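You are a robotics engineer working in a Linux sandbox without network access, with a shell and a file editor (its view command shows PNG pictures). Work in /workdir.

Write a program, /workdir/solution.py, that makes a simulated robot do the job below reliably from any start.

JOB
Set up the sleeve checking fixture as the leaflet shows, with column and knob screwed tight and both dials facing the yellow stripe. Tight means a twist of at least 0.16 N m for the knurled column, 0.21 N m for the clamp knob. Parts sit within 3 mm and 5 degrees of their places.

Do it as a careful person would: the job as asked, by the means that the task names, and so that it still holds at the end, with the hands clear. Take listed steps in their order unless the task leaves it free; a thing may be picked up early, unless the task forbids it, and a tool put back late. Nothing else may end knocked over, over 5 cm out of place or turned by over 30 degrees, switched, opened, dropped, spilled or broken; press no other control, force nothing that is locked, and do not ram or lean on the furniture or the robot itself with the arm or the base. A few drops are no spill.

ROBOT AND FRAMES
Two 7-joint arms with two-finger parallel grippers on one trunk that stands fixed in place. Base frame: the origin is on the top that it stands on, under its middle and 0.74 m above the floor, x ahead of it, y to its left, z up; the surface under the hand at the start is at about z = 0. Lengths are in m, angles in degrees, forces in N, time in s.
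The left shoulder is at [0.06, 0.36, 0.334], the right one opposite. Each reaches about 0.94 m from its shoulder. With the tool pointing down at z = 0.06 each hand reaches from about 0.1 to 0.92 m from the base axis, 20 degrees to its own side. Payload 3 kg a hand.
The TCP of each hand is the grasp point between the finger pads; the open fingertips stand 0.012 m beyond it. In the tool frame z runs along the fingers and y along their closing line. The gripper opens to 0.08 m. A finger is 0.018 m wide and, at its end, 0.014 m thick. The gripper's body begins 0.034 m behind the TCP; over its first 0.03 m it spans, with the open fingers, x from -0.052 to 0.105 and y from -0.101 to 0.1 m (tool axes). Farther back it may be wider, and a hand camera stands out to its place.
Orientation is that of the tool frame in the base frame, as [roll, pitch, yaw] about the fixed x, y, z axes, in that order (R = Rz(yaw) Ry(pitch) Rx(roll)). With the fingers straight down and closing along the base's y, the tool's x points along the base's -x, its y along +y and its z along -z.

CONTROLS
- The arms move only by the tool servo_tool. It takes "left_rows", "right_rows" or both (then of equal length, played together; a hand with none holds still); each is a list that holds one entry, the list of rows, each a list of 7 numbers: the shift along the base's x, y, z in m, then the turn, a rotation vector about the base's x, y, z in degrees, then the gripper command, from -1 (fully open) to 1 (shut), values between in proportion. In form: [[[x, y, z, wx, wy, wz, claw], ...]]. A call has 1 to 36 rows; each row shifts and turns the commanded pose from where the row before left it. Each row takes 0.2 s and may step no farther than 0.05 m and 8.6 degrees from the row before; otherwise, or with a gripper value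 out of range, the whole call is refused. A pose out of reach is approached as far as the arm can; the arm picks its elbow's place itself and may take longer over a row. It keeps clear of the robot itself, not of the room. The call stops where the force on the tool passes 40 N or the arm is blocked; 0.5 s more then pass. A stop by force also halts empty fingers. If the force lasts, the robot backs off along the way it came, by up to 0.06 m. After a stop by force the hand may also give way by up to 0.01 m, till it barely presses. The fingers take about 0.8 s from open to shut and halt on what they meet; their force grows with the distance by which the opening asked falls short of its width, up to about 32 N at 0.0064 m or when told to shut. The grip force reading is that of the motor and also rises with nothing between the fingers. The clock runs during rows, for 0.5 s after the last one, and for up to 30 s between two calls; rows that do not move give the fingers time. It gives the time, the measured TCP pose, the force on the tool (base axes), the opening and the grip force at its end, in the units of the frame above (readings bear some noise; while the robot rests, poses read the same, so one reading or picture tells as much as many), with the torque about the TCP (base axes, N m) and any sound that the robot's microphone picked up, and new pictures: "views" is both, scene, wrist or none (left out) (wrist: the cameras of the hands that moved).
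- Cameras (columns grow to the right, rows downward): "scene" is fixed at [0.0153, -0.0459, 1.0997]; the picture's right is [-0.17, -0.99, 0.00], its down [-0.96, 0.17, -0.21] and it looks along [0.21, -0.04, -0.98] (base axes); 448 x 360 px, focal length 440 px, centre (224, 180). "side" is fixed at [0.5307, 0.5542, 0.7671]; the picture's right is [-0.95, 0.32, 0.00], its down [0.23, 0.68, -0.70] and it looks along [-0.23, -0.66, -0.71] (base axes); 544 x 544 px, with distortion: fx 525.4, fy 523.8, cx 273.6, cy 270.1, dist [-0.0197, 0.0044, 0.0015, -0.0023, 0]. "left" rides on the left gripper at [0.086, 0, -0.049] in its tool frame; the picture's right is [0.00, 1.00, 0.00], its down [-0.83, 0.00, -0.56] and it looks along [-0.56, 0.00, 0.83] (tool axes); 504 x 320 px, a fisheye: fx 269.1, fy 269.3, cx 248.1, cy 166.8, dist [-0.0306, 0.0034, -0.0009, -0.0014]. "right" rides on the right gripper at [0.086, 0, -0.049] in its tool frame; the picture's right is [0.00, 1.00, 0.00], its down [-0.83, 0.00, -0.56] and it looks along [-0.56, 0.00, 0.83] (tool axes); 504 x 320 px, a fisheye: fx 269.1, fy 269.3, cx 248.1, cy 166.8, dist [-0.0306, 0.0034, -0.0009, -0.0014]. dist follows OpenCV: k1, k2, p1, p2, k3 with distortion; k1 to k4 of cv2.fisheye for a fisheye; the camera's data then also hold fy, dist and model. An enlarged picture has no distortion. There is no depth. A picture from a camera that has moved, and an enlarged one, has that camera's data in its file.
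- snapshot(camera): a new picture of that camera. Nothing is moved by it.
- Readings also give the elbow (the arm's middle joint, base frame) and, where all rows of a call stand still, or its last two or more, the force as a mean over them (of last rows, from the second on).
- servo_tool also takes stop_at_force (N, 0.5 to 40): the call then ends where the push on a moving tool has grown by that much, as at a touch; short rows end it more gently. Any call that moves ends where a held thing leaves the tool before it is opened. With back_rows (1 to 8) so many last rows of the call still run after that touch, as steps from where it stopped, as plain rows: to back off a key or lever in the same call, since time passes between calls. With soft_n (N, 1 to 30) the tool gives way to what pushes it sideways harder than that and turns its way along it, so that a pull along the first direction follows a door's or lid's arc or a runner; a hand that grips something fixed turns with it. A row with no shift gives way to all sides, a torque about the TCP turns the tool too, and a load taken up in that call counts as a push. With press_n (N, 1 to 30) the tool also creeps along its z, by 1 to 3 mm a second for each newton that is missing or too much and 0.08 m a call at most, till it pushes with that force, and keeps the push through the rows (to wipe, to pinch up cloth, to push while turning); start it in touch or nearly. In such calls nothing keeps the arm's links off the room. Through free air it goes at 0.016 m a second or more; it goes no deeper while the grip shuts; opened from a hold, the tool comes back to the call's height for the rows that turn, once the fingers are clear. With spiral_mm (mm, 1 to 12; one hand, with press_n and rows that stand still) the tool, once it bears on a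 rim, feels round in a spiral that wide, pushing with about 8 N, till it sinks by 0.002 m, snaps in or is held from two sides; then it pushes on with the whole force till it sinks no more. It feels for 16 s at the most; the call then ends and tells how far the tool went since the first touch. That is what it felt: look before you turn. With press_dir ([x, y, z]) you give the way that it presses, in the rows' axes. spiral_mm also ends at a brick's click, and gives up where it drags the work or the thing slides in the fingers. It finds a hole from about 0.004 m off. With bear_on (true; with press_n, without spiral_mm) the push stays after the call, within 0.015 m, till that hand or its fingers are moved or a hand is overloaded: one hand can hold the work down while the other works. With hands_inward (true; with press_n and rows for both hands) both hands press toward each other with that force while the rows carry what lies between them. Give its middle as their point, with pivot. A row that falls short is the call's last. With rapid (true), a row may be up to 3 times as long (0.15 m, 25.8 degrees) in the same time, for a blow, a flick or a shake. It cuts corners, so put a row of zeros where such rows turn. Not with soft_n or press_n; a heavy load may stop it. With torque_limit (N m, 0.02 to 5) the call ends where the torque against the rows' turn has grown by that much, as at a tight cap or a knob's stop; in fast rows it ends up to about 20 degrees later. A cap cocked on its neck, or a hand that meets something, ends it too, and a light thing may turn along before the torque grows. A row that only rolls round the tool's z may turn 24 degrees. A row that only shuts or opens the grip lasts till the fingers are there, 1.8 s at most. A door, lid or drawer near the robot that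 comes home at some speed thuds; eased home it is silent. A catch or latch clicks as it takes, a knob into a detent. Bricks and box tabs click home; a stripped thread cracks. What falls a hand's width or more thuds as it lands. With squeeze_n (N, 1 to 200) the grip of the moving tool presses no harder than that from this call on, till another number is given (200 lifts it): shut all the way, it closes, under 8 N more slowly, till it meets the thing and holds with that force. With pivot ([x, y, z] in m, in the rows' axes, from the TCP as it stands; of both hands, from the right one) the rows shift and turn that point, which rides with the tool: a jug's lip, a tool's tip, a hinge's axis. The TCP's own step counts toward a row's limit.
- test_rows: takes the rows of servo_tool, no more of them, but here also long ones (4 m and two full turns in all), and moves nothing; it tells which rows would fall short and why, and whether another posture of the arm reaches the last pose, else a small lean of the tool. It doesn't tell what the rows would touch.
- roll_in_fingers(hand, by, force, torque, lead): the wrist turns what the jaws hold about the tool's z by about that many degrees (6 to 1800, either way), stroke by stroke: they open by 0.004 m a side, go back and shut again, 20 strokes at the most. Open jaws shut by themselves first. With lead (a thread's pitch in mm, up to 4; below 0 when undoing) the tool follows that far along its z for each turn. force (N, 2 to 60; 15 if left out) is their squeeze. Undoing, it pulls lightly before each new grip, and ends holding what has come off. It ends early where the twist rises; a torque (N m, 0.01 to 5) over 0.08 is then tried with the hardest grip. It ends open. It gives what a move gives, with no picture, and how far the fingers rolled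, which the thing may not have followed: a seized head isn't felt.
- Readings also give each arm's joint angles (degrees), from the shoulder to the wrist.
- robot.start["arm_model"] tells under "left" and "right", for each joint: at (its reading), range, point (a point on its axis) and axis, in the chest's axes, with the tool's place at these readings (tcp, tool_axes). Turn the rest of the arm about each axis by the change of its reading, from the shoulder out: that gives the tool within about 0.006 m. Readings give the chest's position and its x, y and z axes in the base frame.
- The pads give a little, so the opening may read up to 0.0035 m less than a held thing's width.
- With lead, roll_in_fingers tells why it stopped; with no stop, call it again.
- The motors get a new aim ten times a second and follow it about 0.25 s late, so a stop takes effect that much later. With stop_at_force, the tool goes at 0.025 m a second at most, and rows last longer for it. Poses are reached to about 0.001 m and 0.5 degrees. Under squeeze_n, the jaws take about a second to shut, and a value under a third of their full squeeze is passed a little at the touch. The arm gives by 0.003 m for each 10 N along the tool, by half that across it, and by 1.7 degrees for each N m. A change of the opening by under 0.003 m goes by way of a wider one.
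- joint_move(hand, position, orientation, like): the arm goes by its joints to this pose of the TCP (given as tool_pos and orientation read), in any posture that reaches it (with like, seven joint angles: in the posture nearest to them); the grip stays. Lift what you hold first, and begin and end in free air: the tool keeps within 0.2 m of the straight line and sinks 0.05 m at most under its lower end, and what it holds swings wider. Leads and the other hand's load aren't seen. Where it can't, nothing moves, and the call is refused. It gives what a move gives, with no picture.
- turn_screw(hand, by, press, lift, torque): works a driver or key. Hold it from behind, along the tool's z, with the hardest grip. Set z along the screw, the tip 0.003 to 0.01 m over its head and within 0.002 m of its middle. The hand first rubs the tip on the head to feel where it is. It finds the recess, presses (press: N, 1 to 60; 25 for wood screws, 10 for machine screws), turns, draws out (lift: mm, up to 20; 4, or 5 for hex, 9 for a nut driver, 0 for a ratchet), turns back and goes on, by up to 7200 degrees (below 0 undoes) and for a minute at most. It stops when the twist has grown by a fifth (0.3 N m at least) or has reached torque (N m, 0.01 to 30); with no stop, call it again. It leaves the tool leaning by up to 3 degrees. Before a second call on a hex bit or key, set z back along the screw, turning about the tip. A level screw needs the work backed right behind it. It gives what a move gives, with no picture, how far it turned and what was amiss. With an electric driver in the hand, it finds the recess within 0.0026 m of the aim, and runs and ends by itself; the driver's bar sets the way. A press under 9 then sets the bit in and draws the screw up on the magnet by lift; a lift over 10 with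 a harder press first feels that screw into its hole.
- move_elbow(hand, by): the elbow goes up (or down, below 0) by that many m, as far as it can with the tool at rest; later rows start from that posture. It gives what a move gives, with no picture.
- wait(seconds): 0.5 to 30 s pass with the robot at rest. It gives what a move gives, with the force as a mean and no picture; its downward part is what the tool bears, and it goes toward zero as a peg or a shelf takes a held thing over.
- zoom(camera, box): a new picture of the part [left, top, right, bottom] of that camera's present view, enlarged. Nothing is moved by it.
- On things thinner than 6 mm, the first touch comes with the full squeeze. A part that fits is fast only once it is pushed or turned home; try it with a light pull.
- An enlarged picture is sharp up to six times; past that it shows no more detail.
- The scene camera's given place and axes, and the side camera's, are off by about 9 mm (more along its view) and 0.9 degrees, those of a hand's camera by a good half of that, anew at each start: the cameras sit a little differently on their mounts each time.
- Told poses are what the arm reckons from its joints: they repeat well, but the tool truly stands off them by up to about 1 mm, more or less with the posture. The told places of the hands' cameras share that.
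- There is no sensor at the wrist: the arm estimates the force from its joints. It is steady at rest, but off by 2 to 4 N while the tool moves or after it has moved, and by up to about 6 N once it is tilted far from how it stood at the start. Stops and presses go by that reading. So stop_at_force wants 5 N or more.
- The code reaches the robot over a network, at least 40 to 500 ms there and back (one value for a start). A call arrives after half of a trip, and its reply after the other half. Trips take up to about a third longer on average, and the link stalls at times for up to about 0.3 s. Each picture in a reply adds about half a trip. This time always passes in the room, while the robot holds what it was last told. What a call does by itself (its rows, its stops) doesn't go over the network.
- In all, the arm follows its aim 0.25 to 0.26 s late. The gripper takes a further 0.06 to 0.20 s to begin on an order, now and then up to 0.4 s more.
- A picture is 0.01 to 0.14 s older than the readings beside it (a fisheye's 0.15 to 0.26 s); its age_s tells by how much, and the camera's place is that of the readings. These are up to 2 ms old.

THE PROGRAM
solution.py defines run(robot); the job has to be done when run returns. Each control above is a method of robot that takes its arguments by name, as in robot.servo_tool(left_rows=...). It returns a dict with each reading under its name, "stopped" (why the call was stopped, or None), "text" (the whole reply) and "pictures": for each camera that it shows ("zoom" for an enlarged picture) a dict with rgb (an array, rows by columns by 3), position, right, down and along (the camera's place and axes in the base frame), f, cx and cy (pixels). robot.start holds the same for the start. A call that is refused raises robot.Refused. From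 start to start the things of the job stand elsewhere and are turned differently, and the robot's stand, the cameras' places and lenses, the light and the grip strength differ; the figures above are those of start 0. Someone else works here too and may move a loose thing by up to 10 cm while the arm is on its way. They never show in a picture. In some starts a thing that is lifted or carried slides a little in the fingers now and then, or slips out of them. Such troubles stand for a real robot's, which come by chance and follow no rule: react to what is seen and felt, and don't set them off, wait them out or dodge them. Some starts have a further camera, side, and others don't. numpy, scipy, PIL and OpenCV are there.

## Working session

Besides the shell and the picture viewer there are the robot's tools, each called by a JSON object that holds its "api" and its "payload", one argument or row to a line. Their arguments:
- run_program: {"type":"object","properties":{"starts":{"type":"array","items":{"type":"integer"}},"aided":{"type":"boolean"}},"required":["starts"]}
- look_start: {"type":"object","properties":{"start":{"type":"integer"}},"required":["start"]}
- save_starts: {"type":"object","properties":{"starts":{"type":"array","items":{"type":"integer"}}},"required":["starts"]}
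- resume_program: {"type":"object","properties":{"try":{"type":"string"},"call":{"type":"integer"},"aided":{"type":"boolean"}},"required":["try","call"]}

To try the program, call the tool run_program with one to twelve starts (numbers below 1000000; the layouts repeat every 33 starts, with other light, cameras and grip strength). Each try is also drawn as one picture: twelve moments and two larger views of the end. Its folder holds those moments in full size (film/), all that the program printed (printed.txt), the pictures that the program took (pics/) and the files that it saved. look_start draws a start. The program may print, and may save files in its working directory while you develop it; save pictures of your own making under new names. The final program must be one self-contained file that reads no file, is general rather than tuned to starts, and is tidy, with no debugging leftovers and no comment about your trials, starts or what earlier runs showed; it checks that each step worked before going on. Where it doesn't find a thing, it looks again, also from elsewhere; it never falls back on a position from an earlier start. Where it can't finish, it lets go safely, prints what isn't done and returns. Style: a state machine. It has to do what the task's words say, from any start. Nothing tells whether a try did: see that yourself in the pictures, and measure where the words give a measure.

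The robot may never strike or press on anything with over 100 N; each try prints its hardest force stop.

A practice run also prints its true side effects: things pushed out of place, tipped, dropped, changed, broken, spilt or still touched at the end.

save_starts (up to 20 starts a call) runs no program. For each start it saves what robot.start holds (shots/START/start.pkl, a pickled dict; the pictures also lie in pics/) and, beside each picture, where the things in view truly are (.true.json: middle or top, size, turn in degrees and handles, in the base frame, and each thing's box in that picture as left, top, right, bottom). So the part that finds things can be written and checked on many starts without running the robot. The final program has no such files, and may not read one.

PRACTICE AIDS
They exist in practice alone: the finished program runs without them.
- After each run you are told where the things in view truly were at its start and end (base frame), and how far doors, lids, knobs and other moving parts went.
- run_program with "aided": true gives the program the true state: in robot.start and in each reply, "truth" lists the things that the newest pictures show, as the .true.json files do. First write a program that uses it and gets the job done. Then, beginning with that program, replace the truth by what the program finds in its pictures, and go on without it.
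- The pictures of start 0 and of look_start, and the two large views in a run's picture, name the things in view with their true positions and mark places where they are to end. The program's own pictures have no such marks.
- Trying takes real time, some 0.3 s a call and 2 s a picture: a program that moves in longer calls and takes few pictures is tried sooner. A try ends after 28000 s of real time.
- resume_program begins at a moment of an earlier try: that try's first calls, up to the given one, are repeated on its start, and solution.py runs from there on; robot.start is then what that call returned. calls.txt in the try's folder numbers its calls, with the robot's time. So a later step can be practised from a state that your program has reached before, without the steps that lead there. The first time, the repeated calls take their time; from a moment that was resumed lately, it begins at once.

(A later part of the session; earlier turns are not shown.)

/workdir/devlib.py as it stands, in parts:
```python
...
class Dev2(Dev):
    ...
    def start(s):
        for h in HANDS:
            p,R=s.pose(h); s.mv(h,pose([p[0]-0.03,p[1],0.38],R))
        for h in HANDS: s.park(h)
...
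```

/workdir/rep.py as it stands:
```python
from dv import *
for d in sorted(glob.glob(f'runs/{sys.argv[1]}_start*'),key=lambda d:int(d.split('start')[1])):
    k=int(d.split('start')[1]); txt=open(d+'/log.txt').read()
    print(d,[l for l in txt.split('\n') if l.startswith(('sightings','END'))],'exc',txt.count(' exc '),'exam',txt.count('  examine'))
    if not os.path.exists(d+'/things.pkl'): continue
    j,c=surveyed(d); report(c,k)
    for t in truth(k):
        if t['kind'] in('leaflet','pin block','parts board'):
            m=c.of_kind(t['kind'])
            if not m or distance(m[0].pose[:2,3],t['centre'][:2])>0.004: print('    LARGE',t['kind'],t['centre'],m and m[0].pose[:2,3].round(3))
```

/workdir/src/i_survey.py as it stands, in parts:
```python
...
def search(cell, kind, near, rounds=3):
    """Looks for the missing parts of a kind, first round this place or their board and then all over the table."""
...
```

{"api": "run_program", "payload": {
  "starts": [22,23,24,25,26,27,28,29,30,31,32],
  "aided": true
}}

```text
start 22: the program ran to its end; ended at 713 s after 388 calls; force stops 0; side effects: none; picture: runs/024_start22/film.png
truly, at the start (base frame, m): rest button middle [0.128, 0.183, 0.012], turned 171.0 degrees; rest button middle [0.253, 0.243, 0.012], turned 2.0 degrees; rest button middle [0.046, 0.212, 0.012], turned -41.0 degrees; centring spigot middle [0.392, 0.152, 0.017], turned -81.0 degrees; guide pillar middle [0.323, 0.432, 0.05], turned -98.0 degrees; master sleeve middle [0.109, 0.058, 0.015], turned -116.0 degrees; gauge bridge middle [0.211, -0.299, 0.018], turned 74.0 degrees; thick washer middle [0.167, -0.029, 0.004], turned -176.0 degrees; stem bush middle [0.396, 0.209, 0.01], turned -41.0 degrees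; dial gauge middle [0.333, -0.356, 0.012], turned -150.0 degrees; stem bush middle [0.212, 0.244, 0.01], turned -139.0 degrees; dial gauge middle [0.311, -0.132, 0.017], turned 11.0 degrees; knurled column middle [0.26, -0.05, 0.051], turned 103.0 degrees; clamp knob middle [0.328, -0.082, 0.014], turned 20.0 degrees; fixture leaflet middle [0.55, 0.052, 0.133], turned -91.0 degrees; gauge parts board middle [0.296, -0.216, 0.024], turned -89.0 degrees
truly, at the end (base frame, m): rest button middle [0.128, 0.183, 0.012], turned 171.0 degrees; rest button middle [0.253, 0.243, 0.012], turned 2.0 degrees; rest button middle [0.046, 0.212, 0.012], turned -41.0 degrees; centring spigot middle [0.392, 0.152, 0.017], turned -81.0 degrees; guide pillar middle [0.323, 0.432, 0.05], turned -98.0 degrees; master sleeve middle [0.109, 0.058, 0.015], turned -116.0 degrees; gauge bridge middle [0.211, -0.299, 0.018], turned 74.0 degrees; thick washer middle [0.167, -0.029, 0.004], turned -176.0 degrees; stem bush middle [0.396, 0.209, 0.01], turned -41.0 degrees; dial gauge middle [0.333, -0.356, 0.012], turned -150.0 degrees; stem bush middle [0.212, 0.244, 0.01], turned -139.0 degrees; dial gauge middle [0.311, -0.132, 0.017], turned 11.0 degrees; knurled column middle [0.26, -0.05, 0.051], turned 103.0 degrees; clamp knob middle [0.328, -0.082, 0.014], turned 20.0 degrees; pin block middle [0.312, 0.383, 0.01], turned -98.0 degrees; fixture leaflet middle [0.55, 0.052, 0.133], turned -91.0 degrees

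start 23: the program ran to its end; ended at 399 s after 221 calls; force stops 0; side effects: none; picture: runs/024_start23/film.png
truly, at the start (base frame, m): rest button middle [0.521, 0.392, 0.012], turned 44.0 degrees; rest button middle [0.105, 0.239, 0.012], turned 78.0 degrees; centring spigot middle [0.157, 0.12, 0.017], turned -6.0 degrees; guide pillar middle [0.345, 0.4, 0.05], turned -90.0 degrees; master sleeve middle [0.202, -0.362, 0.021], turned -147.0 degrees; gauge bridge middle [0.155, -0.05, 0.006], turned 76.0 degrees; thick washer middle [0.327, -0.294, 0.012], turned -95.0 degrees; stem bush middle [0.235, 0.193, 0.01], turned -97.0 degrees; dial gauge middle [0.424, -0.186, 0.015], turned -9.0 degrees; stem bush middle [0.233, 0.085, 0.01], turned 83.0 degrees; dial gauge middle [0.263, -0.163, 0.017], turned -48.0 degrees; knurled column middle [0.346, -0.39, 0.013], turned 6.0 degrees; clamp knob middle [0.45, -0.047, 0.01], turned 102.0 degrees; fixture leaflet middle [0.614, 0.07, 0.133], turned -90.0 degrees; gauge parts board middle [0.298, -0.229, 0.024], turned -84.0 degrees; pin block middle [0.34, 0.35, 0.01], turned -90.0 degrees
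truly, at the end (base frame, m): rest button middle [0.521, 0.392, 0.012], turned 44.0 degrees; rest button middle [0.105, 0.239, 0.012], turned 78.0 degrees; centring spigot middle [0.157, 0.12, 0.017], turned -6.0 degrees; guide pillar middle [0.345, 0.4, 0.05], turned -90.0 degrees; master sleeve middle [0.202, -0.362, 0.021], turned -147.0 degrees; gauge bridge middle [0.155, -0.05, 0.006], turned 76.0 degrees; thick washer middle [0.327, -0.294, 0.012], turned -95.0 degrees; stem bush middle [0.235, 0.193, 0.01], turned -97.0 degrees; dial gauge middle [0.424, -0.186, 0.015], turned -9.0 degrees; stem bush middle [0.233, 0.085, 0.01], turned 83.0 degrees; dial gauge middle [0.263, -0.163, 0.017], turned -48.0 degrees; knurled column middle [0.346, -0.39, 0.013], turned 6.0 degrees; clamp knob middle [0.45, -0.047, 0.01], turned 102.0 degrees; gauge parts board middle [0.298, -0.229, 0.024], turned -84.0 degrees; fixture leaflet middle [0.614, 0.07, 0.133], turned -90.0 degrees

start 24: the program ran to its end; ended at 396 s after 216 calls; force stops 0; side effects: none; picture: runs/024_start24/film.png
truly, at the start (base frame, m): rest button middle [0.505, 0.359, 0.012], turned 42.0 degrees; rest button middle [0.251, 0.046, 0.012], turned -70.0 degrees; rest button middle [0.485, 0.198, 0.012], turned -31.0 degrees; centring spigot middle [0.536, 0.307, 0.017], turned 53.0 degrees; guide pillar middle [0.345, 0.3, 0.05], turned -90.0 degrees; master sleeve middle [0.31, -0.535, 0.015], turned -108.0 degrees; gauge bridge middle [0.475, -0.354, 0.014], turned 75.0 degrees; thick washer middle [0.467, -0.344, 0.004], turned 54.0 degrees; stem bush middle [0.133, 0.139, 0.01], turned 32.0 degrees; dial gauge middle [0.458, -0.125, 0.009], turned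 23.0 degrees; stem bush middle [0.446, 0.058, 0.01], turned -1.0 degrees; dial gauge middle [0.152, -0.046, 0.009], turned -74.0 degrees; knurled column middle [0.232, -0.3, 0.053], turned 25.0 degrees; clamp knob middle [0.49, -0.112, 0.01], turned 87.0 degrees; fixture leaflet middle [0.614, -0.03, 0.133], turned -90.0 degrees; gauge parts board middle [0.327, -0.321, 0.024], turned -92.0 degrees
truly, at the end (base frame, m): rest button middle [0.505, 0.359, 0.012], turned 42.0 degrees; rest button middle [0.251, 0.046, 0.012], turned -70.0 degrees; rest button middle [0.485, 0.198, 0.012], turned -31.0 degrees; centring spigot middle [0.536, 0.307, 0.017], turned 53.0 degrees; guide pillar middle [0.345, 0.3, 0.05], turned -90.0 degrees; master sleeve middle [0.31, -0.535, 0.015], turned -108.0 degrees; gauge bridge middle [0.475, -0.354, 0.014], turned 75.0 degrees; thick washer middle [0.467, -0.344, 0.004], turned 54.0 degrees; stem bush middle [0.133, 0.139, 0.01], turned 32.0 degrees; dial gauge middle [0.458, -0.125, 0.009], turned 23.0 degrees; stem bush middle [0.446, 0.058, 0.01], turned -1.0 degrees; dial gauge middle [0.152, -0.046, 0.009], turned -74.0 degrees; knurled column middle [0.232, -0.3, 0.053], turned 25.0 degrees; clamp knob middle [0.49, -0.112, 0.01], turned 87.0 degrees

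start 25: the program ran to its end; ended at 12 s after 11 calls; force stops 0; side effects: none; picture: runs/024_start25/film.png
truly, at the start (base frame, m): rest button middle [0.222, 0.547, 0.012], turned 109.0 degrees; rest button middle [0.422, 0.181, 0.012], turned -43.0 degrees; rest button middle [0.531, 0.422, 0.012], turned -165.0 degrees; centring spigot middle [0.452, 0.277, 0.017], turned -75.0 degrees; guide pillar middle [0.36, 0.483, 0.05], turned -83.0 degrees; master sleeve middle [0.446, 0.104, 0.015], turned 103.0 degrees; gauge bridge middle [0.167, -0.043, 0.016], turned -61.0 degrees; thick washer middle [0.322, -0.236, 0.012], turned 63.0 degrees; stem bush middle [0.216, 0.622, 0.01], turned -174.0 degrees; dial gauge middle [0.243, 0.136, 0.009], turned -126.0 degrees; stem bush middle [0.193, 0.267, 0.01], turned -162.0 degrees; dial gauge middle [0.422, -0.236, 0.017], turned 106.0 degrees; knurled column middle [0.318, 0.007, 0.045], turned -46.0 degrees; clamp knob middle [0.536, -0.168, 0.01], turned -100.0 degrees; fixture leaflet middle [0.612, 0.141, 0.133], turned -89.0 degrees; pin block middle [0.361, 0.433, 0.01], turned -83.0 degrees
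truly, at the end (base frame, m): rest button middle [0.222, 0.547, 0.012], turned 109.0 degrees; rest button middle [0.422, 0.181, 0.012], turned -43.0 degrees; rest button middle [0.531, 0.422, 0.012], turned -165.0 degrees; centring spigot middle [0.452, 0.277, 0.017], turned -75.0 degrees; guide pillar middle [0.36, 0.483, 0.05], turned -83.0 degrees; master sleeve middle [0.446, 0.104, 0.015], turned 103.0 degrees; gauge bridge middle [0.167, -0.043, 0.016], turned -61.0 degrees; thick washer middle [0.322, -0.236, 0.012], turned 63.0 degrees; stem bush middle [0.216, 0.622, 0.01], turned -174.0 degrees; dial gauge middle [0.243, 0.136, 0.009], turned -126.0 degrees; stem bush middle [0.193, 0.267, 0.01], turned -162.0 degrees; dial gauge middle [0.422, -0.236, 0.017], turned 106.0 degrees; knurled column middle [0.318, 0.007, 0.045], turned -46.0 degrees; clamp knob middle [0.536, -0.168, 0.01], turned -100.0 degrees; fixture leaflet middle [0.612, 0.141, 0.133], turned -89.0 degrees; pin block middle [0.361, 0.433, 0.01], turned -83.0 degrees
Not done: anything (no free way for the right arm).

start 26: the program ran to its end; ended at 380 s after 220 calls; force stops 0; side effects: none; picture: runs/024_start26/film.png
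truly, at the start (base frame, m): rest button middle [0.379, 0.016, 0.012], turned -156.0 degrees; rest button middle [0.349, -0.137, 0.012], turned -140.0 degrees; rest button middle [0.381, -0.119, 0.012], turned -79.0 degrees; centring spigot middle [0.105, 0.035, 0.017], turned -133.0 degrees; guide pillar middle [0.293, 0.199, 0.05], turned -93.0 degrees; master sleeve middle [0.412, -0.57, 0.02], turned -79.0 degrees; gauge bridge middle [0.206, -0.073, 0.006], turned -97.0 degrees; thick washer middle [0.407, -0.178, 0.004], turned -21.0 degrees; stem bush middle [0.55, 0.143, 0.01], turned -168.0 degrees; dial gauge middle [0.187, -0.233, 0.009], turned 148.0 degrees; stem bush middle [0.41, 0.222, 0.01], turned 104.0 degrees; dial gauge middle [0.251, -0.519, 0.017], turned -76.0 degrees; knurled column middle [0.285, -0.294, 0.045], turned -54.0 degrees; clamp knob middle [0.345, -0.311, 0.015], turned 112.0 degrees; fixture leaflet middle [0.564, -0.13, 0.133], turned -90.0 degrees; gauge parts board middle [0.293, -0.454, 0.024], turned -77.0 degrees
truly, at the end (base frame, m): rest button middle [0.379, 0.016, 0.012], turned -156.0 degrees; rest button middle [0.349, -0.137, 0.012], turned -140.0 degrees; rest button middle [0.381, -0.119, 0.012], turned -79.0 degrees; centring spigot middle [0.105, 0.035, 0.017], turned -133.0 degrees; guide pillar middle [0.293, 0.199, 0.05], turned -93.0 degrees; master sleeve middle [0.412, -0.57, 0.02], turned -79.0 degrees; gauge bridge middle [0.206, -0.073, 0.006], turned -97.0 degrees; thick washer middle [0.407, -0.178, 0.004], turned -21.0 degrees; stem bush middle [0.55, 0.143, 0.01], turned -168.0 degrees; dial gauge middle [0.187, -0.233, 0.009], turned 148.0 degrees; stem bush middle [0.41, 0.222, 0.01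], turned 104.0 degrees; dial gauge middle [0.251, -0.519, 0.017], turned -76.0 degrees; knurled column middle [0.285, -0.294, 0.045], turned -54.0 degrees; clamp knob middle [0.345, -0.311, 0.015], turned 112.0 degrees; fixture leaflet middle [0.564, -0.13, 0.133], turned -90.0 degrees; gauge parts board middle [0.293, -0.454, 0.024], turned -77.0 degrees

start 27: the program ran to its end; ended at 395 s after 221 calls; force stops 0; side effects: none; picture: runs/024_start27/film.png
truly, at the start (base frame, m): rest button middle [0.48, 0.391, 0.012], turned -42.0 degrees; rest button middle [0.458, 0.297, 0.012], turned 148.0 degrees; rest button middle [0.193, 0.055, 0.012], turned 112.0 degrees; centring spigot middle [0.325, 0.434, 0.019], turned 170.0 degrees; guide pillar middle [0.332, 0.352, 0.05], turned -101.0 degrees; master sleeve middle [0.34, -0.202, 0.023], turned -103.0 degrees; gauge bridge middle [0.218, -0.306, 0.014], turned -152.0 degrees; thick washer middle [0.479, -0.423, 0.004], turned 25.0 degrees; stem bush middle [0.519, 0.318, 0.01], turned -123.0 degrees; dial gauge middle [0.423, 0.124, 0.016], turned 121.0 degrees; stem bush middle [0.159, 0.443, 0.01], turned 176.0 degrees; dial gauge middle [0.172, -0.226, 0.009], turned 19.0 degrees; knurled column middle [0.232, 0.1, 0.045], turned 151.0 degrees; clamp knob middle [0.27, -0.452, 0.01], turned 48.0 degrees; fixture leaflet middle [0.594, 0.029, 0.133], turned -94.0 degrees; pin block middle [0.318, 0.303, 0.01], turned -101.0 degrees
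truly, at the end (base frame, m): rest button middle [0.48, 0.391, 0.012], turned -42.0 degrees; rest button middle [0.458, 0.297, 0.012], turned 148.0 degrees; rest button middle [0.193, 0.055, 0.012], turned 112.0 degrees; centring spigot middle [0.325, 0.434, 0.019], turned 170.0 degrees; guide pillar middle [0.332, 0.352, 0.05], turned -101.0 degrees; master sleeve middle [0.34, -0.202, 0.023], turned -103.0 degrees; gauge bridge middle [0.218, -0.306, 0.014], turned -152.0 degrees; thick washer middle [0.479, -0.423, 0.004], turned 25.0 degrees; stem bush middle [0.519, 0.318, 0.01], turned -123.0 degrees; dial gauge middle [0.423, 0.124, 0.016], turned 121.0 degrees; stem bush middle [0.159, 0.443, 0.01], turned 176.0 degrees; dial gauge middle [0.172, -0.226, 0.009], turned 19.0 degrees; knurled column middle [0.232, 0.1, 0.045], turned 151.0 degrees; clamp knob middle [0.27, -0.452, 0.01], turned 48.0 degrees; gauge parts board middle [0.345, -0.275, 0.024], turned -90.0 degrees

start 28: the program ran to its end; ended at 401 s after 224 calls; force stops 0; side effects: none; picture: runs/024_start28/film.png
truly, at the start (base frame, m): rest button middle [0.218, 0.502, 0.012], turned 148.0 degrees; rest button middle [0.198, 0.186, 0.012], turned -43.0 degrees; rest button middle [0.112, 0.249, 0.012], turned -19.0 degrees; centring spigot middle [0.436, 0.068, 0.017], turned 104.0 degrees; guide pillar middle [0.351, 0.38, 0.05], turned -77.0 degrees; master sleeve middle [0.573, -0.221, 0.015], turned 178.0 degrees; gauge bridge middle [0.322, -0.183, 0.014], turned 81.0 degrees; thick washer middle [0.418, -0.348, 0.011], turned 129.0 degrees; stem bush middle [0.171, 0.382, 0.01], turned 19.0 degrees; dial gauge middle [0.18, -0.22, 0.009],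 turned -72.0 degrees; stem bush middle [0.44, 0.135, 0.01], turned -81.0 degrees; dial gauge middle [0.472, 0.001, 0.009], turned 86.0 degrees; knurled column middle [0.255, -0.398, 0.045], turned -108.0 degrees; clamp knob middle [0.147, -0.138, 0.01], turned 119.0 degrees; fixture leaflet middle [0.615, 0.07, 0.133], turned -90.0 degrees; gauge parts board middle [0.345, -0.225, 0.024], turned -90.0 degrees
truly, at the end (base frame, m): rest button middle [0.218, 0.502, 0.012], turned 148.0 degrees; rest button middle [0.198, 0.186, 0.012], turned -43.0 degrees; rest button middle [0.112, 0.249, 0.012], turned -19.0 degrees; centring spigot middle [0.436, 0.068, 0.017], turned 104.0 degrees; guide pillar middle [0.351, 0.38, 0.05], turned -77.0 degrees; master sleeve middle [0.573, -0.221, 0.015], turned 178.0 degrees; gauge bridge middle [0.322, -0.183, 0.014], turned 81.0 degrees; thick washer middle [0.418, -0.348, 0.011], turned 129.0 degrees; stem bush middle [0.171, 0.382, 0.01], turned 19.0 degrees; dial gauge middle [0.18, -0.22, 0.009], turned -72.0 degrees; stem bush middle [0.44, 0.135, 0.01], turned -81.0 degrees; dial gauge middle [0.472, 0.001, 0.009], turned 86.0 degrees; knurled column middle [0.255, -0.398, 0.045], turned -108.0 degrees; clamp knob middle [0.147, -0.138, 0.01], turned 119.0 degrees; fixture leaflet middle [0.615, 0.07, 0.133], turned -90.0 degrees; gauge parts board middle [0.345, -0.225, 0.024], turned -90.0 degrees

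start 29: the program ran to its end; ended at 403 s after 224 calls; force stops 0; side effects: none; picture: runs/024_start29/film.png
truly, at the start (base frame, m): rest button middle [0.131, 0.124, 0.012], turned -151.0 degrees; rest button middle [0.198, -0.029, 0.012], turned 161.0 degrees; rest button middle [0.247, 0.008, 0.012], turned -171.0 degrees; centring spigot middle [0.155, 0.208, 0.017], turned -82.0 degrees; guide pillar middle [0.404, 0.384, 0.05], turned -86.0 degrees; master sleeve middle [0.46, -0.127, 0.019], turned 105.0 degrees; gauge bridge middle [0.262, -0.29, 0.014], turned 8.0 degrees; thick washer middle [0.455, -0.44, 0.004], turned -170.0 degrees; stem bush middle [0.18, 0.385, 0.01], turned -72.0 degrees; dial gauge middle [0.425, 0.088, 0.009], turned 9.0 degrees; stem bush middle [0.294, 0.198, 0.01], turned -84.0 degrees; dial gauge middle [0.245, -0.368, 0.017], turned 72.0 degrees; knurled column middle [0.16, 0.016, 0.045], turned 99.0 degrees; clamp knob middle [0.311, -0.118, 0.013], turned -7.0 degrees; pin block middle [0.402, 0.334, 0.01], turned -86.0 degrees; fixture leaflet middle [0.617, 0.047, 0.133], turned -90.0 degrees
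truly, at the end (base frame, m): rest button middle [0.131, 0.124, 0.012], turned -151.0 degrees; rest button middle [0.198, -0.029, 0.012], turned 161.0 degrees; rest button middle [0.247, 0.008, 0.012], turned -171.0 degrees; centring spigot middle [0.155, 0.208, 0.017], turned -82.0 degrees; guide pillar middle [0.404, 0.384, 0.05], turned -86.0 degrees; master sleeve middle [0.46, -0.127, 0.019], turned 105.0 degrees; gauge bridge middle [0.262, -0.29, 0.014], turned 8.0 degrees; thick washer middle [0.455, -0.44, 0.004], turned -170.0 degrees; stem bush middle [0.18, 0.385, 0.01], turned -72.0 degrees; dial gauge middle [0.425, 0.088, 0.009], turned 9.0 degrees; stem bush middle [0.294, 0.198, 0.01], turned -84.0 degrees; dial gauge middle [0.245, -0.368, 0.017], turned 72.0 degrees; knurled column middle [0.16, 0.016, 0.045], turned 99.0 degrees; clamp knob middle [0.311, -0.118, 0.013], turned -7.0 degrees; pin block middle [0.402, 0.334, 0.01], turned -86.0 degrees; fixture leaflet middle [0.617, 0.047, 0.133], turned -90.0 degrees

start 30: the program ran to its end; ended at 435 s after 244 calls; force stops 0; side effects: none; picture: runs/024_start30/film.png
truly, at the start (base frame, m): rest button middle [0.144, 0.093, 0.012], turned 107.0 degrees; rest button middle [0.445, 0.082, 0.012], turned -109.0 degrees; rest button middle [0.474, 0.266, 0.012], turned 158.0 degrees; centring spigot middle [0.517, 0.348, 0.017], turned -142.0 degrees; guide pillar middle [0.307, 0.389, 0.05], turned -97.0 degrees; master sleeve middle [0.454, -0.069, 0.015], turned 99.0 degrees; gauge bridge middle [0.159, -0.05, 0.006], turned 179.0 degrees; thick washer middle [0.105, -0.183, 0.004], turned 80.0 degrees; stem bush middle [0.439, 0.12, 0.01], turned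 -121.0 degrees; dial gauge middle [0.38, -0.399, 0.009], turned 50.0 degrees; stem bush middle [0.196, 0.127, 0.01], turned 81.0 degrees; dial gauge middle [0.349, -0.249, 0.017], turned -157.0 degrees; knurled column middle [0.278, -0.393, 0.013], turned -1.0 degrees; clamp knob middle [0.169, -0.141, 0.01], turned 5.0 degrees; fixture leaflet middle [0.614, 0.07, 0.133], turned -90.0 degrees; gauge parts board middle [0.345, -0.225, 0.024], turned -90.0 degrees
truly, at the end (base frame, m): rest button middle [0.144, 0.093, 0.012], turned 107.0 degrees; rest button middle [0.445, 0.082, 0.012], turned -109.0 degrees; rest button middle [0.474, 0.266, 0.012], turned 158.0 degrees; centring spigot middle [0.517, 0.348, 0.017], turned -142.0 degrees; guide pillar middle [0.307, 0.389, 0.05], turned -97.0 degrees; master sleeve middle [0.454, -0.069, 0.015], turned 99.0 degrees; gauge bridge middle [0.159, -0.05, 0.006], turned 179.0 degrees; thick washer middle [0.105, -0.183, 0.004], turned 80.0 degrees; stem bush middle [0.439, 0.12, 0.01], turned -121.0 degrees; dial gauge middle [0.38, -0.399, 0.009], turned 50.0 degrees; stem bush middle [0.196, 0.127, 0.01], turned 81.0 degrees; dial gauge middle [0.349, -0.249, 0.017], turned -157.0 degrees; knurled column middle [0.278, -0.393, 0.013], turned -1.0 degrees; clamp knob middle [0.169, -0.141, 0.01], turned 5.0 degrees; gauge parts board middle [0.345, -0.225, 0.024], turned -90.0 degrees

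start 31: the program ran to its end; ended at 396 s after 232 calls; force stops 0; side effects: none; picture: runs/024_start31/film.png
truly, at the start (base frame, m): rest button middle [0.481, -0.144, 0.012], turned -13.0 degrees; rest button middle [0.447, -0.168, 0.007], turned -11.0 degrees; rest button middle [0.504, 0.154, 0.012], turned 68.0 degrees; centring spigot middle [0.211, -0.152, 0.017], turned -28.0 degrees; guide pillar middle [0.345, 0.2, 0.05], turned -90.0 degrees; master sleeve middle [0.129, -0.226, 0.015], turned -111.0 degrees; gauge bridge middle [0.161, -0.583, 0.012], turned 117.0 degrees; thick washer middle [0.162, -0.425, 0.012], turned -101.0 degrees; stem bush middle [0.515, 0.192, 0.01], turned 4.0 degrees; dial gauge middle [0.291, -0.534, 0.017], turned 33.0 degrees; stem bush middle [0.204, 0.186, 0.01], turned 84.0 degrees; dial gauge middle [0.488, -0.249, 0.009], turned 18.0 degrees; knurled column middle [0.215, -0.212, 0.045], turned -180.0 degrees; clamp knob middle [0.612, -0.405, 0.01], turned -92.0 degrees; fixture leaflet middle [0.613, -0.088, 0.133], turned -90.0 degrees; gauge parts board middle [0.256, -0.428, 0.024], turned -89.0 degrees
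truly, at the end (base frame, m): rest button middle [0.481, -0.144, 0.012], turned -13.0 degrees; rest button middle [0.447, -0.168, 0.007], turned -11.0 degrees; rest button middle [0.504, 0.154, 0.012], turned 68.0 degrees; centring spigot middle [0.211, -0.152, 0.017], turned -28.0 degrees; guide pillar middle [0.345, 0.2, 0.05], turned -90.0 degrees; master sleeve middle [0.129, -0.226, 0.015], turned -111.0 degrees; gauge bridge middle [0.161, -0.583, 0.012], turned 117.0 degrees; thick washer middle [0.162, -0.425, 0.012], turned -101.0 degrees; stem bush middle [0.515, 0.192, 0.01], turned 4.0 degrees; dial gauge middle [0.291, -0.534, 0.017], turned 33.0 degrees; stem bush middle [0.204, 0.186, 0.01], turned 84.0 degrees; dial gauge middle [0.488, -0.249, 0.009], turned 18.0 degrees; knurled column middle [0.215, -0.212, 0.045], turned -180.0 degrees; clamp knob middle [0.612, -0.405, 0.01], turned -92.0 degrees; gauge parts board middle [0.256, -0.428, 0.024], turned -89.0 degrees

start 32: the program ran to its end; ended at 504 s after 251 calls; force stops 0; side effects: none; picture: runs/024_start32/film.png
truly, at the start (base frame, m): rest button middle [0.208, 0.295, 0.007], turned -89.0 degrees; rest button middle [0.2, 0.152, 0.012], turned 104.0 degrees; rest button middle [0.166, -0.017, 0.012], turned 131.0 degrees; centring spigot middle [0.36, 0.374, 0.017], turned 168.0 degrees; guide pillar middle [0.331, 0.29, 0.05], turned -90.0 degrees; master sleeve middle [0.415, -0.164, 0.018], turned -38.0 degrees; gauge bridge middle [0.378, -0.497, 0.006], turned -18.0 degrees; thick washer middle [0.462, -0.317, 0.012], turned -7.0 degrees; stem bush middle [0.456, 0.174, 0.01], turned 6.0 degrees; dial gauge middle [0.18, -0.441, 0.016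], turned -78.0 degrees; stem bush middle [0.433, -0.013, 0.01], turned 98.0 degrees; dial gauge middle [0.275, -0.242, 0.025], turned 115.0 degrees; knurled column middle [0.211, 0.023, 0.045], turned 106.0 degrees; clamp knob middle [0.173, -0.359, 0.01], turned 38.0 degrees; fixture leaflet middle [0.603, -0.052, 0.133], turned -91.0 degrees; gauge parts board middle [0.345, -0.325, 0.024], turned -90.0 degrees
truly, at the end (base frame, m): rest button middle [0.208, 0.295, 0.007], turned -89.0 degrees; rest button middle [0.2, 0.152, 0.012], turned 104.0 degrees; rest button middle [0.166, -0.017, 0.012], turned 131.0 degrees; centring spigot middle [0.36, 0.374, 0.017], turned 168.0 degrees; guide pillar middle [0.331, 0.29, 0.05], turned -90.0 degrees; master sleeve middle [0.415, -0.164, 0.018], turned -38.0 degrees; gauge bridge middle [0.378, -0.497, 0.006], turned -18.0 degrees; thick washer middle [0.462, -0.317, 0.012], turned -7.0 degrees; stem bush middle [0.456, 0.174, 0.01], turned 6.0 degrees; dial gauge middle [0.18, -0.441, 0.016], turned -78.0 degrees; stem bush middle [0.433, -0.013, 0.01], turned 98.0 degrees; dial gauge middle [0.275, -0.242, 0.025], turned 115.0 degrees; knurled column middle [0.211, 0.023, 0.045], turned 106.0 degrees; clamp knob middle [0.173, -0.359, 0.01], turned 38.0 degrees; gauge parts board middle [0.345, -0.325, 0.024], turned -90.0 degrees; fixture leaflet middle [0.603, -0.052, 0.133], turned -91.0 degrees
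```

```bash
cd /workdir && timeout 300 python3 rep.py 024; cat runs/024_start25/log.txt | head -30; cut -c1-330 runs/024_start25/trace.txt | head
```

```text
runs/024_start22 ['sightings [4, 1, 1, 1, 4, 1, 1, 1]', 'END 790'] exc 0 exam 37
    washer [0.167, -0.029, 0.004] 0 MISSING
    FALSE washer [ 0.305 -0.052  0.006] 0.0
runs/024_start23 ['sightings [4, 1, 1, 1, 4, 1, 1, 1]', 'END 528'] exc 0 exam 14
    FALSE button [0.064 0.19  0.012] 0.0
runs/024_start24 ['sightings [4, 1, 1, 1, 4, 1, 1, 1]', 'END 554'] exc 0 exam 14
    washer [0.467, -0.344, 0.004] 0 MISSING
    FALSE washer [0.046 0.452 0.007] 0.0
    LARGE leaflet [0.614, -0.03, 0.133] [ 0.613 -0.021]
runs/024_start25 ['END 6'] exc 0 exam 0
runs/024_start26 ['sightings [4, 1, 1, 1, 4, 1, 1, 1]', 'END 557'] exc 0 exam 16
runs/024_start27 ['sightings [4, 1, 1, 1, 4, 1, 1, 1]', 'END 556'] exc 0 exam 14
runs/024_start28 ['sightings [4, 1, 1, 1, 4, 1, 1, 1]', 'END 545'] exc 0 exam 14
runs/024_start29 ['sightings [4, 1, 1, 1, 4, 1, 1, 1]', 'END 556'] exc 0 exam 14
runs/024_start30 ['sightings [4, 1, 1, 1, 4, 1, 1, 1]', 'END 585'] exc 0 exam 15
runs/024_start31 ['sightings [4, 1, 1, 1, 4, 1, 1, 1]', 'END 543'] exc 0 exam 15
    pillar [0.345, 0.2, 0.05] 0 MISSING
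    FALSE pillar [ 0.164 -0.423  0.04 ] 0.0
runs/024_start32 ['sightings [4, 1, 1, 1, 4, 1, 1, 1]', 'END 603'] exc 0 exam 18
SURVEY None t=0 real=0 cpu=1
   !! SURVEY no free way for the right arm
RECOVER None t=4 real=2 cpu=1
SURVEY None t=5 real=2 cpu=1
   !! SURVEY no free way for the right arm
RECOVER None t=7 real=3 cpu=2
SURVEY None t=8 real=4 cpu=2
   !! SURVEY no free way for the right arm
RECOVER None t=10 real=5 cpu=2
GIVE_UP None t=10 real=5 cpu=2
   !! GIVE_UP no free way for the right arm
END 6
0.9 left servo_tool {'sum': [0.0, 0.0, 1.4, 0.0, 0.0, 0.0], 'n': 1, 'claw': -1.0} -> [0.4531, 0.4829, 0.3596] [-180.0, 0.1, -179.9] F [0.4, -0.4, -0.4] [-0.02, 0.01, 0.01] gap 0.0801 q [-16.3, -25.0, -1.0, 140.2, -0.4, 64.8, -16.9] 
2.3 right servo_tool {'sum': [0.0, 0.0, 85.2, 0.0, 0.0, 0.0], 'n': 3, 'claw': -1.0} -> [0.6526, 0.0184, 0.3606] [180.0, 0.0, -179.9] F [0.2, 0.5, -1.4] [-0.04, -0.04, -0.06] gap 0.0801 q [28.1, 28.4, 6.1, 74.7, -3.0, 77.0, 34.0] 
3.6 left joint_move {'position': [0.359, 0.5, 0.45], 'orientation': [-180.0, -0.0, -155.0]} -> [0.3592, 0.4994, 0.4502] [-180.0, 0.3, -155.0] F [1.1, 0.4, -0.9] [-0.02, -0.06, 0.03] gap 0.0801 q [-24.7, -42.1, -0.2, 139.4, -0.1, 82.4, 0.1] 
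5.0 right servo_tool {'sum': [0.0, 0.0, 45.0, 0.0, 0.0, 0.0], 'n': 3, 'claw': -1.0} -> [0.6529, 0.0187, 0.4048] [180.0, 0.0, -179.9] F [0.1, 1.6, -0.8] [-0.16, -0.08, -0.05] gap 0.0801 q [28.3, 28.9, 6.1, 67.4, -3.0, 83.8, 34.0] 
5.9 left servo_tool {'sum': [0.0, 0.0, 0.0, 0.0, 0.0, 0.0], 'n': 1, 'claw': -1.0} -> [0.3593, 0.4994, 0.4501] [180.0, 0.1, -155.2] F [1.1, 0.2, -0.4] [-0.08, -0.05, 0.07] gap 0.0801 q [-24.7, -41.9, -0.2, 139.3, -0.1, 82.6, 0.0] 
6.7 right servo_tool {'sum': [0.0, 0.0, 0.0, 0.0, 0.0, 0.0], 'n': 1, 'claw': -1.0} -> [0.653, 0.0186, 0.4047] [180.0, 0.0, -180.0] F [0.3, 1.0, -0.5] [-0.1, -0.03, -0.05] gap 0.0801 q [28.3, 28.9, 6.1, 67.3, -3.0, 83.8, 34.0] 
8.2 right servo_tool {'sum': [0.0, 0.0, 45.0, 0.0, 0.0, 0.0], 'n': 3, 'claw': -1.0} -> [0.6526, 0.0186, 0.4503] [180.0, 0.0, -179.9] F [0.2, 0.6, -1.0] [-0.07, -0.17, -0.06] gap 0.0801 q [28.8, 31.3, 6.1, 56.8, -3.2, 92.0, 33.9] 
9.1 left servo_tool {'sum': [0.0, 0.0, 0.0, 0.0, 0.0, 0.0], 'n': 1, 'claw': -1.0} -> [0.3593, 0.4994, 0.4501] [180.0, 0.1, -155.2] F [1.3, 0.5, -0.7] [-0.15, -0.02, 0.07] gap 0.0801 q [-24.7, -41.9, -0.2, 139.3, -0.1, 82.6, 0.0] 
9.9 right servo_tool {'sum': [0.0, 0.0, 0.0, 0.0, 0.0, 0.0], 'n': 1, 'claw': -1.0} -> [0.6528, 0.0185, 0.4502] [180.0, 0.0, -180.0] F [0.0, 0.5, -0.6] [-0.05, -0.19, -0.08] gap 0.0801 q [28.8, 31.3, 6.1, 56.8, -3.2, 92.0, 33.9] 
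11.1 left servo_tool {'sum': [0.0, 0.0, 0.0, 0.0, 0.0, 0.0], 'n': 1, 'claw': -1.0} -> [0.3593, 0.4994, 0.4501] [180.0, 0.1, -155.2] F [1.3, 0.6, -0.7] [-0.15, -0.01, 0.06] gap 0.0801 q [-24.7, -41.9, -0.2, 139.3, -0.1, 82.6, 0.0] 
```

```bash
cd /workdir && grep -h "button" runs/023_start17/log.txt | cut -c1-200; echo; grep -h "washer" runs/024_start22/log.txt | cut -c1-200; echo; grep -h "washer" runs/024_start24/log.txt | cut -c1-200; echo; grep -h "pillar" runs/024_start31/log.txt | cut -c1-200; echo;  grep -h "button" runs/024_start23/log.txt | cut -c1-200; python3 - <<'E'
import pickle,numpy as np
for k in range(33):
    s=pickle.load(open(f'shots/{k}/start.pkl','rb')); print(k,np.round(s['left_tool_pos'],2),np.round(s['right_tool_pos'],2),end=' | ' if k%2==0 else '\n')
E
```

```text
 candidate button 0.72 [ 0.136 -0.029  0.015] | truth err [ 0.4 -1.4  3.3] tilt 0 yaw 111.0
  examine button 0.76 [ 0.136 -0.029  0.015] -> [ 0.1358 -0.0287  0.0123] tilt 0 [41, 42] [41, 42] False | truth err [-0.2 -0.7  0.3] tilt 0 yaw 111.0
 candidate button 0.67 [0.558 0.181 0.011] | truth err [ 0.9 -1.1 -0.7] tilt 0 yaw -110.0
  examine button 0.75 [0.558 0.181 0.011] -> [0.5581 0.1812 0.0125] tilt 1 [45, 46] [45, 46] False | truth err [ 1.1 -0.8  0.5] tilt 0 yaw -110.0
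 candidate button 0.57 [ 0.3   -0.177  0.032] | truth err [ 163.8 -148.7   20.2] tilt 0 yaw 111.0
  examine button 0.45 [ 0.3   -0.177  0.032] -> [ 0.2987 -0.1764  0.0309] tilt 89 [53, 54, 55, 56] [53, 56] False | truth err [ 162.7 -148.4   18.9] tilt 0 yaw 111.0

 candidate washer 0.65 [ 0.166 -0.029  0.001] | truth err [-1.1 -0.  -2.6] tilt 0 yaw -176.0
  examine washer 0.0 [ 0.166 -0.029  0.001] -> [ 0.1659 -0.029   0.0014] tilt 2 [] [] False | truth err [-1.1 -0.  -2.6] tilt 0 yaw -176.0
 candidate washer 0.42 [ 0.326 -0.076  0.018] | truth err [159.3 -46.9  13.5] tilt 0 yaw -176.0
  examine washer 0.47 [ 0.326 -0.076  0.018] -> [ 0.3051 -0.0517  0.0056] tilt 121 [53, 54, 55, 56] [53, 56] False | truth err [138.1 -22.7   1.6] tilt 0 yaw -176.0

 candidate washer 0.4 [0.06  0.442 0.008] | truth err [-406.5  786.1    4.2] tilt 0 yaw 54.0
  examine washer 0.7 [0.06  0.442 0.008] -> [0.046  0.4525 0.0067] tilt 45 [61, 62, 63, 64] [61, 64] False | truth err [-421.   796.5    2.7] tilt 0 yaw 54.0

 candidate pillar 0.57 [0.518 0.197 0.045] | truth err [173.2  -3.1  -4.9] tilt 0 yaw -90.0
  examine pillar 0.15 [0.518 0.197 0.045] -> [0.4923 0.2037 0.0455] tilt 161 [57, 58] [57, 58] False | truth err [147.3   3.7  -4.5] tilt 0 yaw -90.0
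 candidate pillar 0.52 [ 0.182 -0.419  0.066] | truth err [-162.8 -618.9   15.9] tilt 0 yaw -90.0
  examine pillar 0.41 [ 0.182 -0.419  0.066] -> [ 0.1638 -0.423   0.0399] tilt 6 [63, 64, 65, 66] [63, 66] False | truth err [-181.2 -623.   -10.1] tilt 0 yaw -90.0

 candidate button 0.77 [0.063 0.189 0.009] | truth err [-42.3 -50.   -3.3] tilt 0 yaw 78.0
  examine button 0.71 [0.063 0.189 0.009] -> [0.0647 0.1896 0.0133] tilt 0 [37, 38] [37, 38] False | truth err [-0.3  0.6  1.3] tilt 0 yaw -128.0
 candidate button 0.76 [0.105 0.241 0.006] | truth err [ 0.2  1.9 -6.3] tilt 0 yaw 78.0
  examine button 0.8 [0.105 0.241 0.006] -> [0.1052 0.2405 0.0125] tilt 1 [39, 40] [39, 40] False | truth err [0.2 1.5 0.5] tilt 0 yaw 78.0
 candidate button 0.71 [0.521 0.394 0.005] | truth err [-0.3  1.6 -6.7] tilt 0 yaw 44.0
  examine button 0.81 [0.521 0.394 0.005] -> [0.5213 0.3926 0.0126] tilt 0 [45, 46] [45, 46] False | truth err [0.3 0.6 0.6] tilt 0 yaw 44.0
0 [ 0.58 -0.06  0.33] [ 0.36 -0.42  0.31] | 1 [0.44 0.31 0.33] [ 0.55 -0.08  0.27]
2 [ 0.48 -0.09  0.36] [ 0.35 -0.38  0.3 ] | 3 [0.48 0.47 0.27] [0.56 0.06 0.35]
4 [ 0.48 -0.03  0.33] [ 0.4  -0.48  0.3 ] | 5 [0.47 0.5  0.32] [0.56 0.05 0.31]
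6 [0.52 0.36 0.3 ] [ 0.64 -0.11  0.35] | 7 [0.58 0.37 0.31] [ 0.61 -0.17  0.35]
8 [0.6  0.17 0.27] [ 0.45 -0.29  0.25] | 9 [0.67 0.19 0.35] [ 0.52 -0.31  0.33]
10 [0.64 0.26 0.33] [ 0.54 -0.23  0.34] | 11 [0.51 0.15 0.35] [ 0.46 -0.24  0.33]
12 [0.54 0.16 0.27] [ 0.58 -0.37  0.28] | 13 [0.53 0.16 0.31] [ 0.49 -0.2   0.28]
14 [0.54 0.44 0.27] [ 0.6  -0.03  0.35] | 15 [0.52 0.28 0.32] [ 0.54 -0.16  0.26]
16 [0.41 0.56 0.33] [0.64 0.01 0.31] | 17 [ 0.6  -0.01  0.27] [ 0.69 -0.36  0.27]
18 [0.55 0.08 0.25] [ 0.61 -0.34  0.28] | 19 [0.62 0.02 0.29] [ 0.48 -0.41  0.31]
20 [0.44 0.51 0.36] [ 0.56 -0.04  0.33] | 21 [0.54 0.17 0.32] [ 0.57 -0.27  0.35]
22 [0.51 0.09 0.32] [ 0.49 -0.37  0.27] | 23 [0.56 0.23 0.26] [ 0.56 -0.25  0.26]
24 [0.55 0.23 0.31] [ 0.55 -0.27  0.31] | 25 [0.45 0.48 0.36] [0.65 0.02 0.27]
26 [0.48 0.02 0.31] [ 0.44 -0.51  0.32] | 27 [0.43 0.45 0.34] [ 0.56 -0.07  0.27]
28 [0.66 0.21 0.3 ] [ 0.5  -0.29  0.28] | 29 [0.5  0.31 0.28] [ 0.65 -0.19  0.3 ]
30 [0.63 0.14 0.34] [ 0.48 -0.33  0.29] | 31 [ 0.55 -0.08  0.3 ] [ 0.43 -0.55  0.35]
32 [0.61 0.19 0.28] [ 0.5  -0.28  0.35] | 
```

```bash
cd /workdir && cat runs/02[234]_start*/log.txt | grep "  examine" | python3 -c "
import sys,re,collections
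import numpy as np
T=collections.defaultdict(list);F=collections.defaultdict(list)
for l in sys.stdin:
    w=l.split(); kind=w[1]; sc=float(w[2]); m=re.search(r'truth err \[(.*?)\]',l)
    if not m: F[kind+'?'].append(sc); continue
    e=np.linalg.norm([float(x) for x in m.group(1).split()])
    (T if e<6 else F)[kind].append(sc)
for k in T: print(k,'true',sorted(T[k])[:9],'median',np.median(T[k]),'| false',sorted(F[k])[-8:],'| ?',sorted(F[k+'?']))
"
```

```text
spigot true [0.0, 0.7, 0.71, 0.73, 0.76, 0.78, 0.78, 0.78, 0.8] median 0.84 | false [] | ? []
column true [0.0, 0.49, 0.52, 0.6, 0.63, 0.64, 0.66, 0.66, 0.66] median 0.7 | false [0.03, 0.03, 0.05, 0.06, 0.2] | ? []
bridge true [0.0, 0.65, 0.66, 0.68, 0.71, 0.72, 0.72, 0.73, 0.74] median 0.82 | false [] | ? []
bush true [0.0, 0.69, 0.71, 0.73, 0.74, 0.74, 0.75, 0.75, 0.75] median 0.78 | false [0.12, 0.12, 0.14] | ? []
button true [0.0, 0.68, 0.7, 0.71, 0.72, 0.74, 0.74, 0.75, 0.76] median 0.81 | false [0.0, 0.0, 0.11, 0.2, 0.32, 0.36, 0.42, 0.45] | ? []
sleeve true [0.0, 0.54, 0.56, 0.57, 0.58, 0.59, 0.59, 0.6, 0.61] median 0.64 | false [0.12] | ? []
knob true [0.0, 0.53, 0.57, 0.57, 0.58, 0.58, 0.58, 0.58, 0.58] median 0.6 | false [] | ? []
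washer true [0.0, 0.61, 0.61, 0.61, 0.62, 0.64, 0.66, 0.68, 0.68] median 0.71 | false [0.41, 0.47, 0.7] | ? []
dial true [0.0, 0.53, 0.53, 0.54, 0.55, 0.55, 0.56, 0.56, 0.57] median 0.61 | false [0.15] | ? []
pillar true [0.0, 0.63, 0.63, 0.64, 0.64, 0.65, 0.65, 0.65, 0.65] median 0.68 | false [0.36, 0.37, 0.37, 0.38, 0.38, 0.39, 0.4, 0.41] | ? []
```

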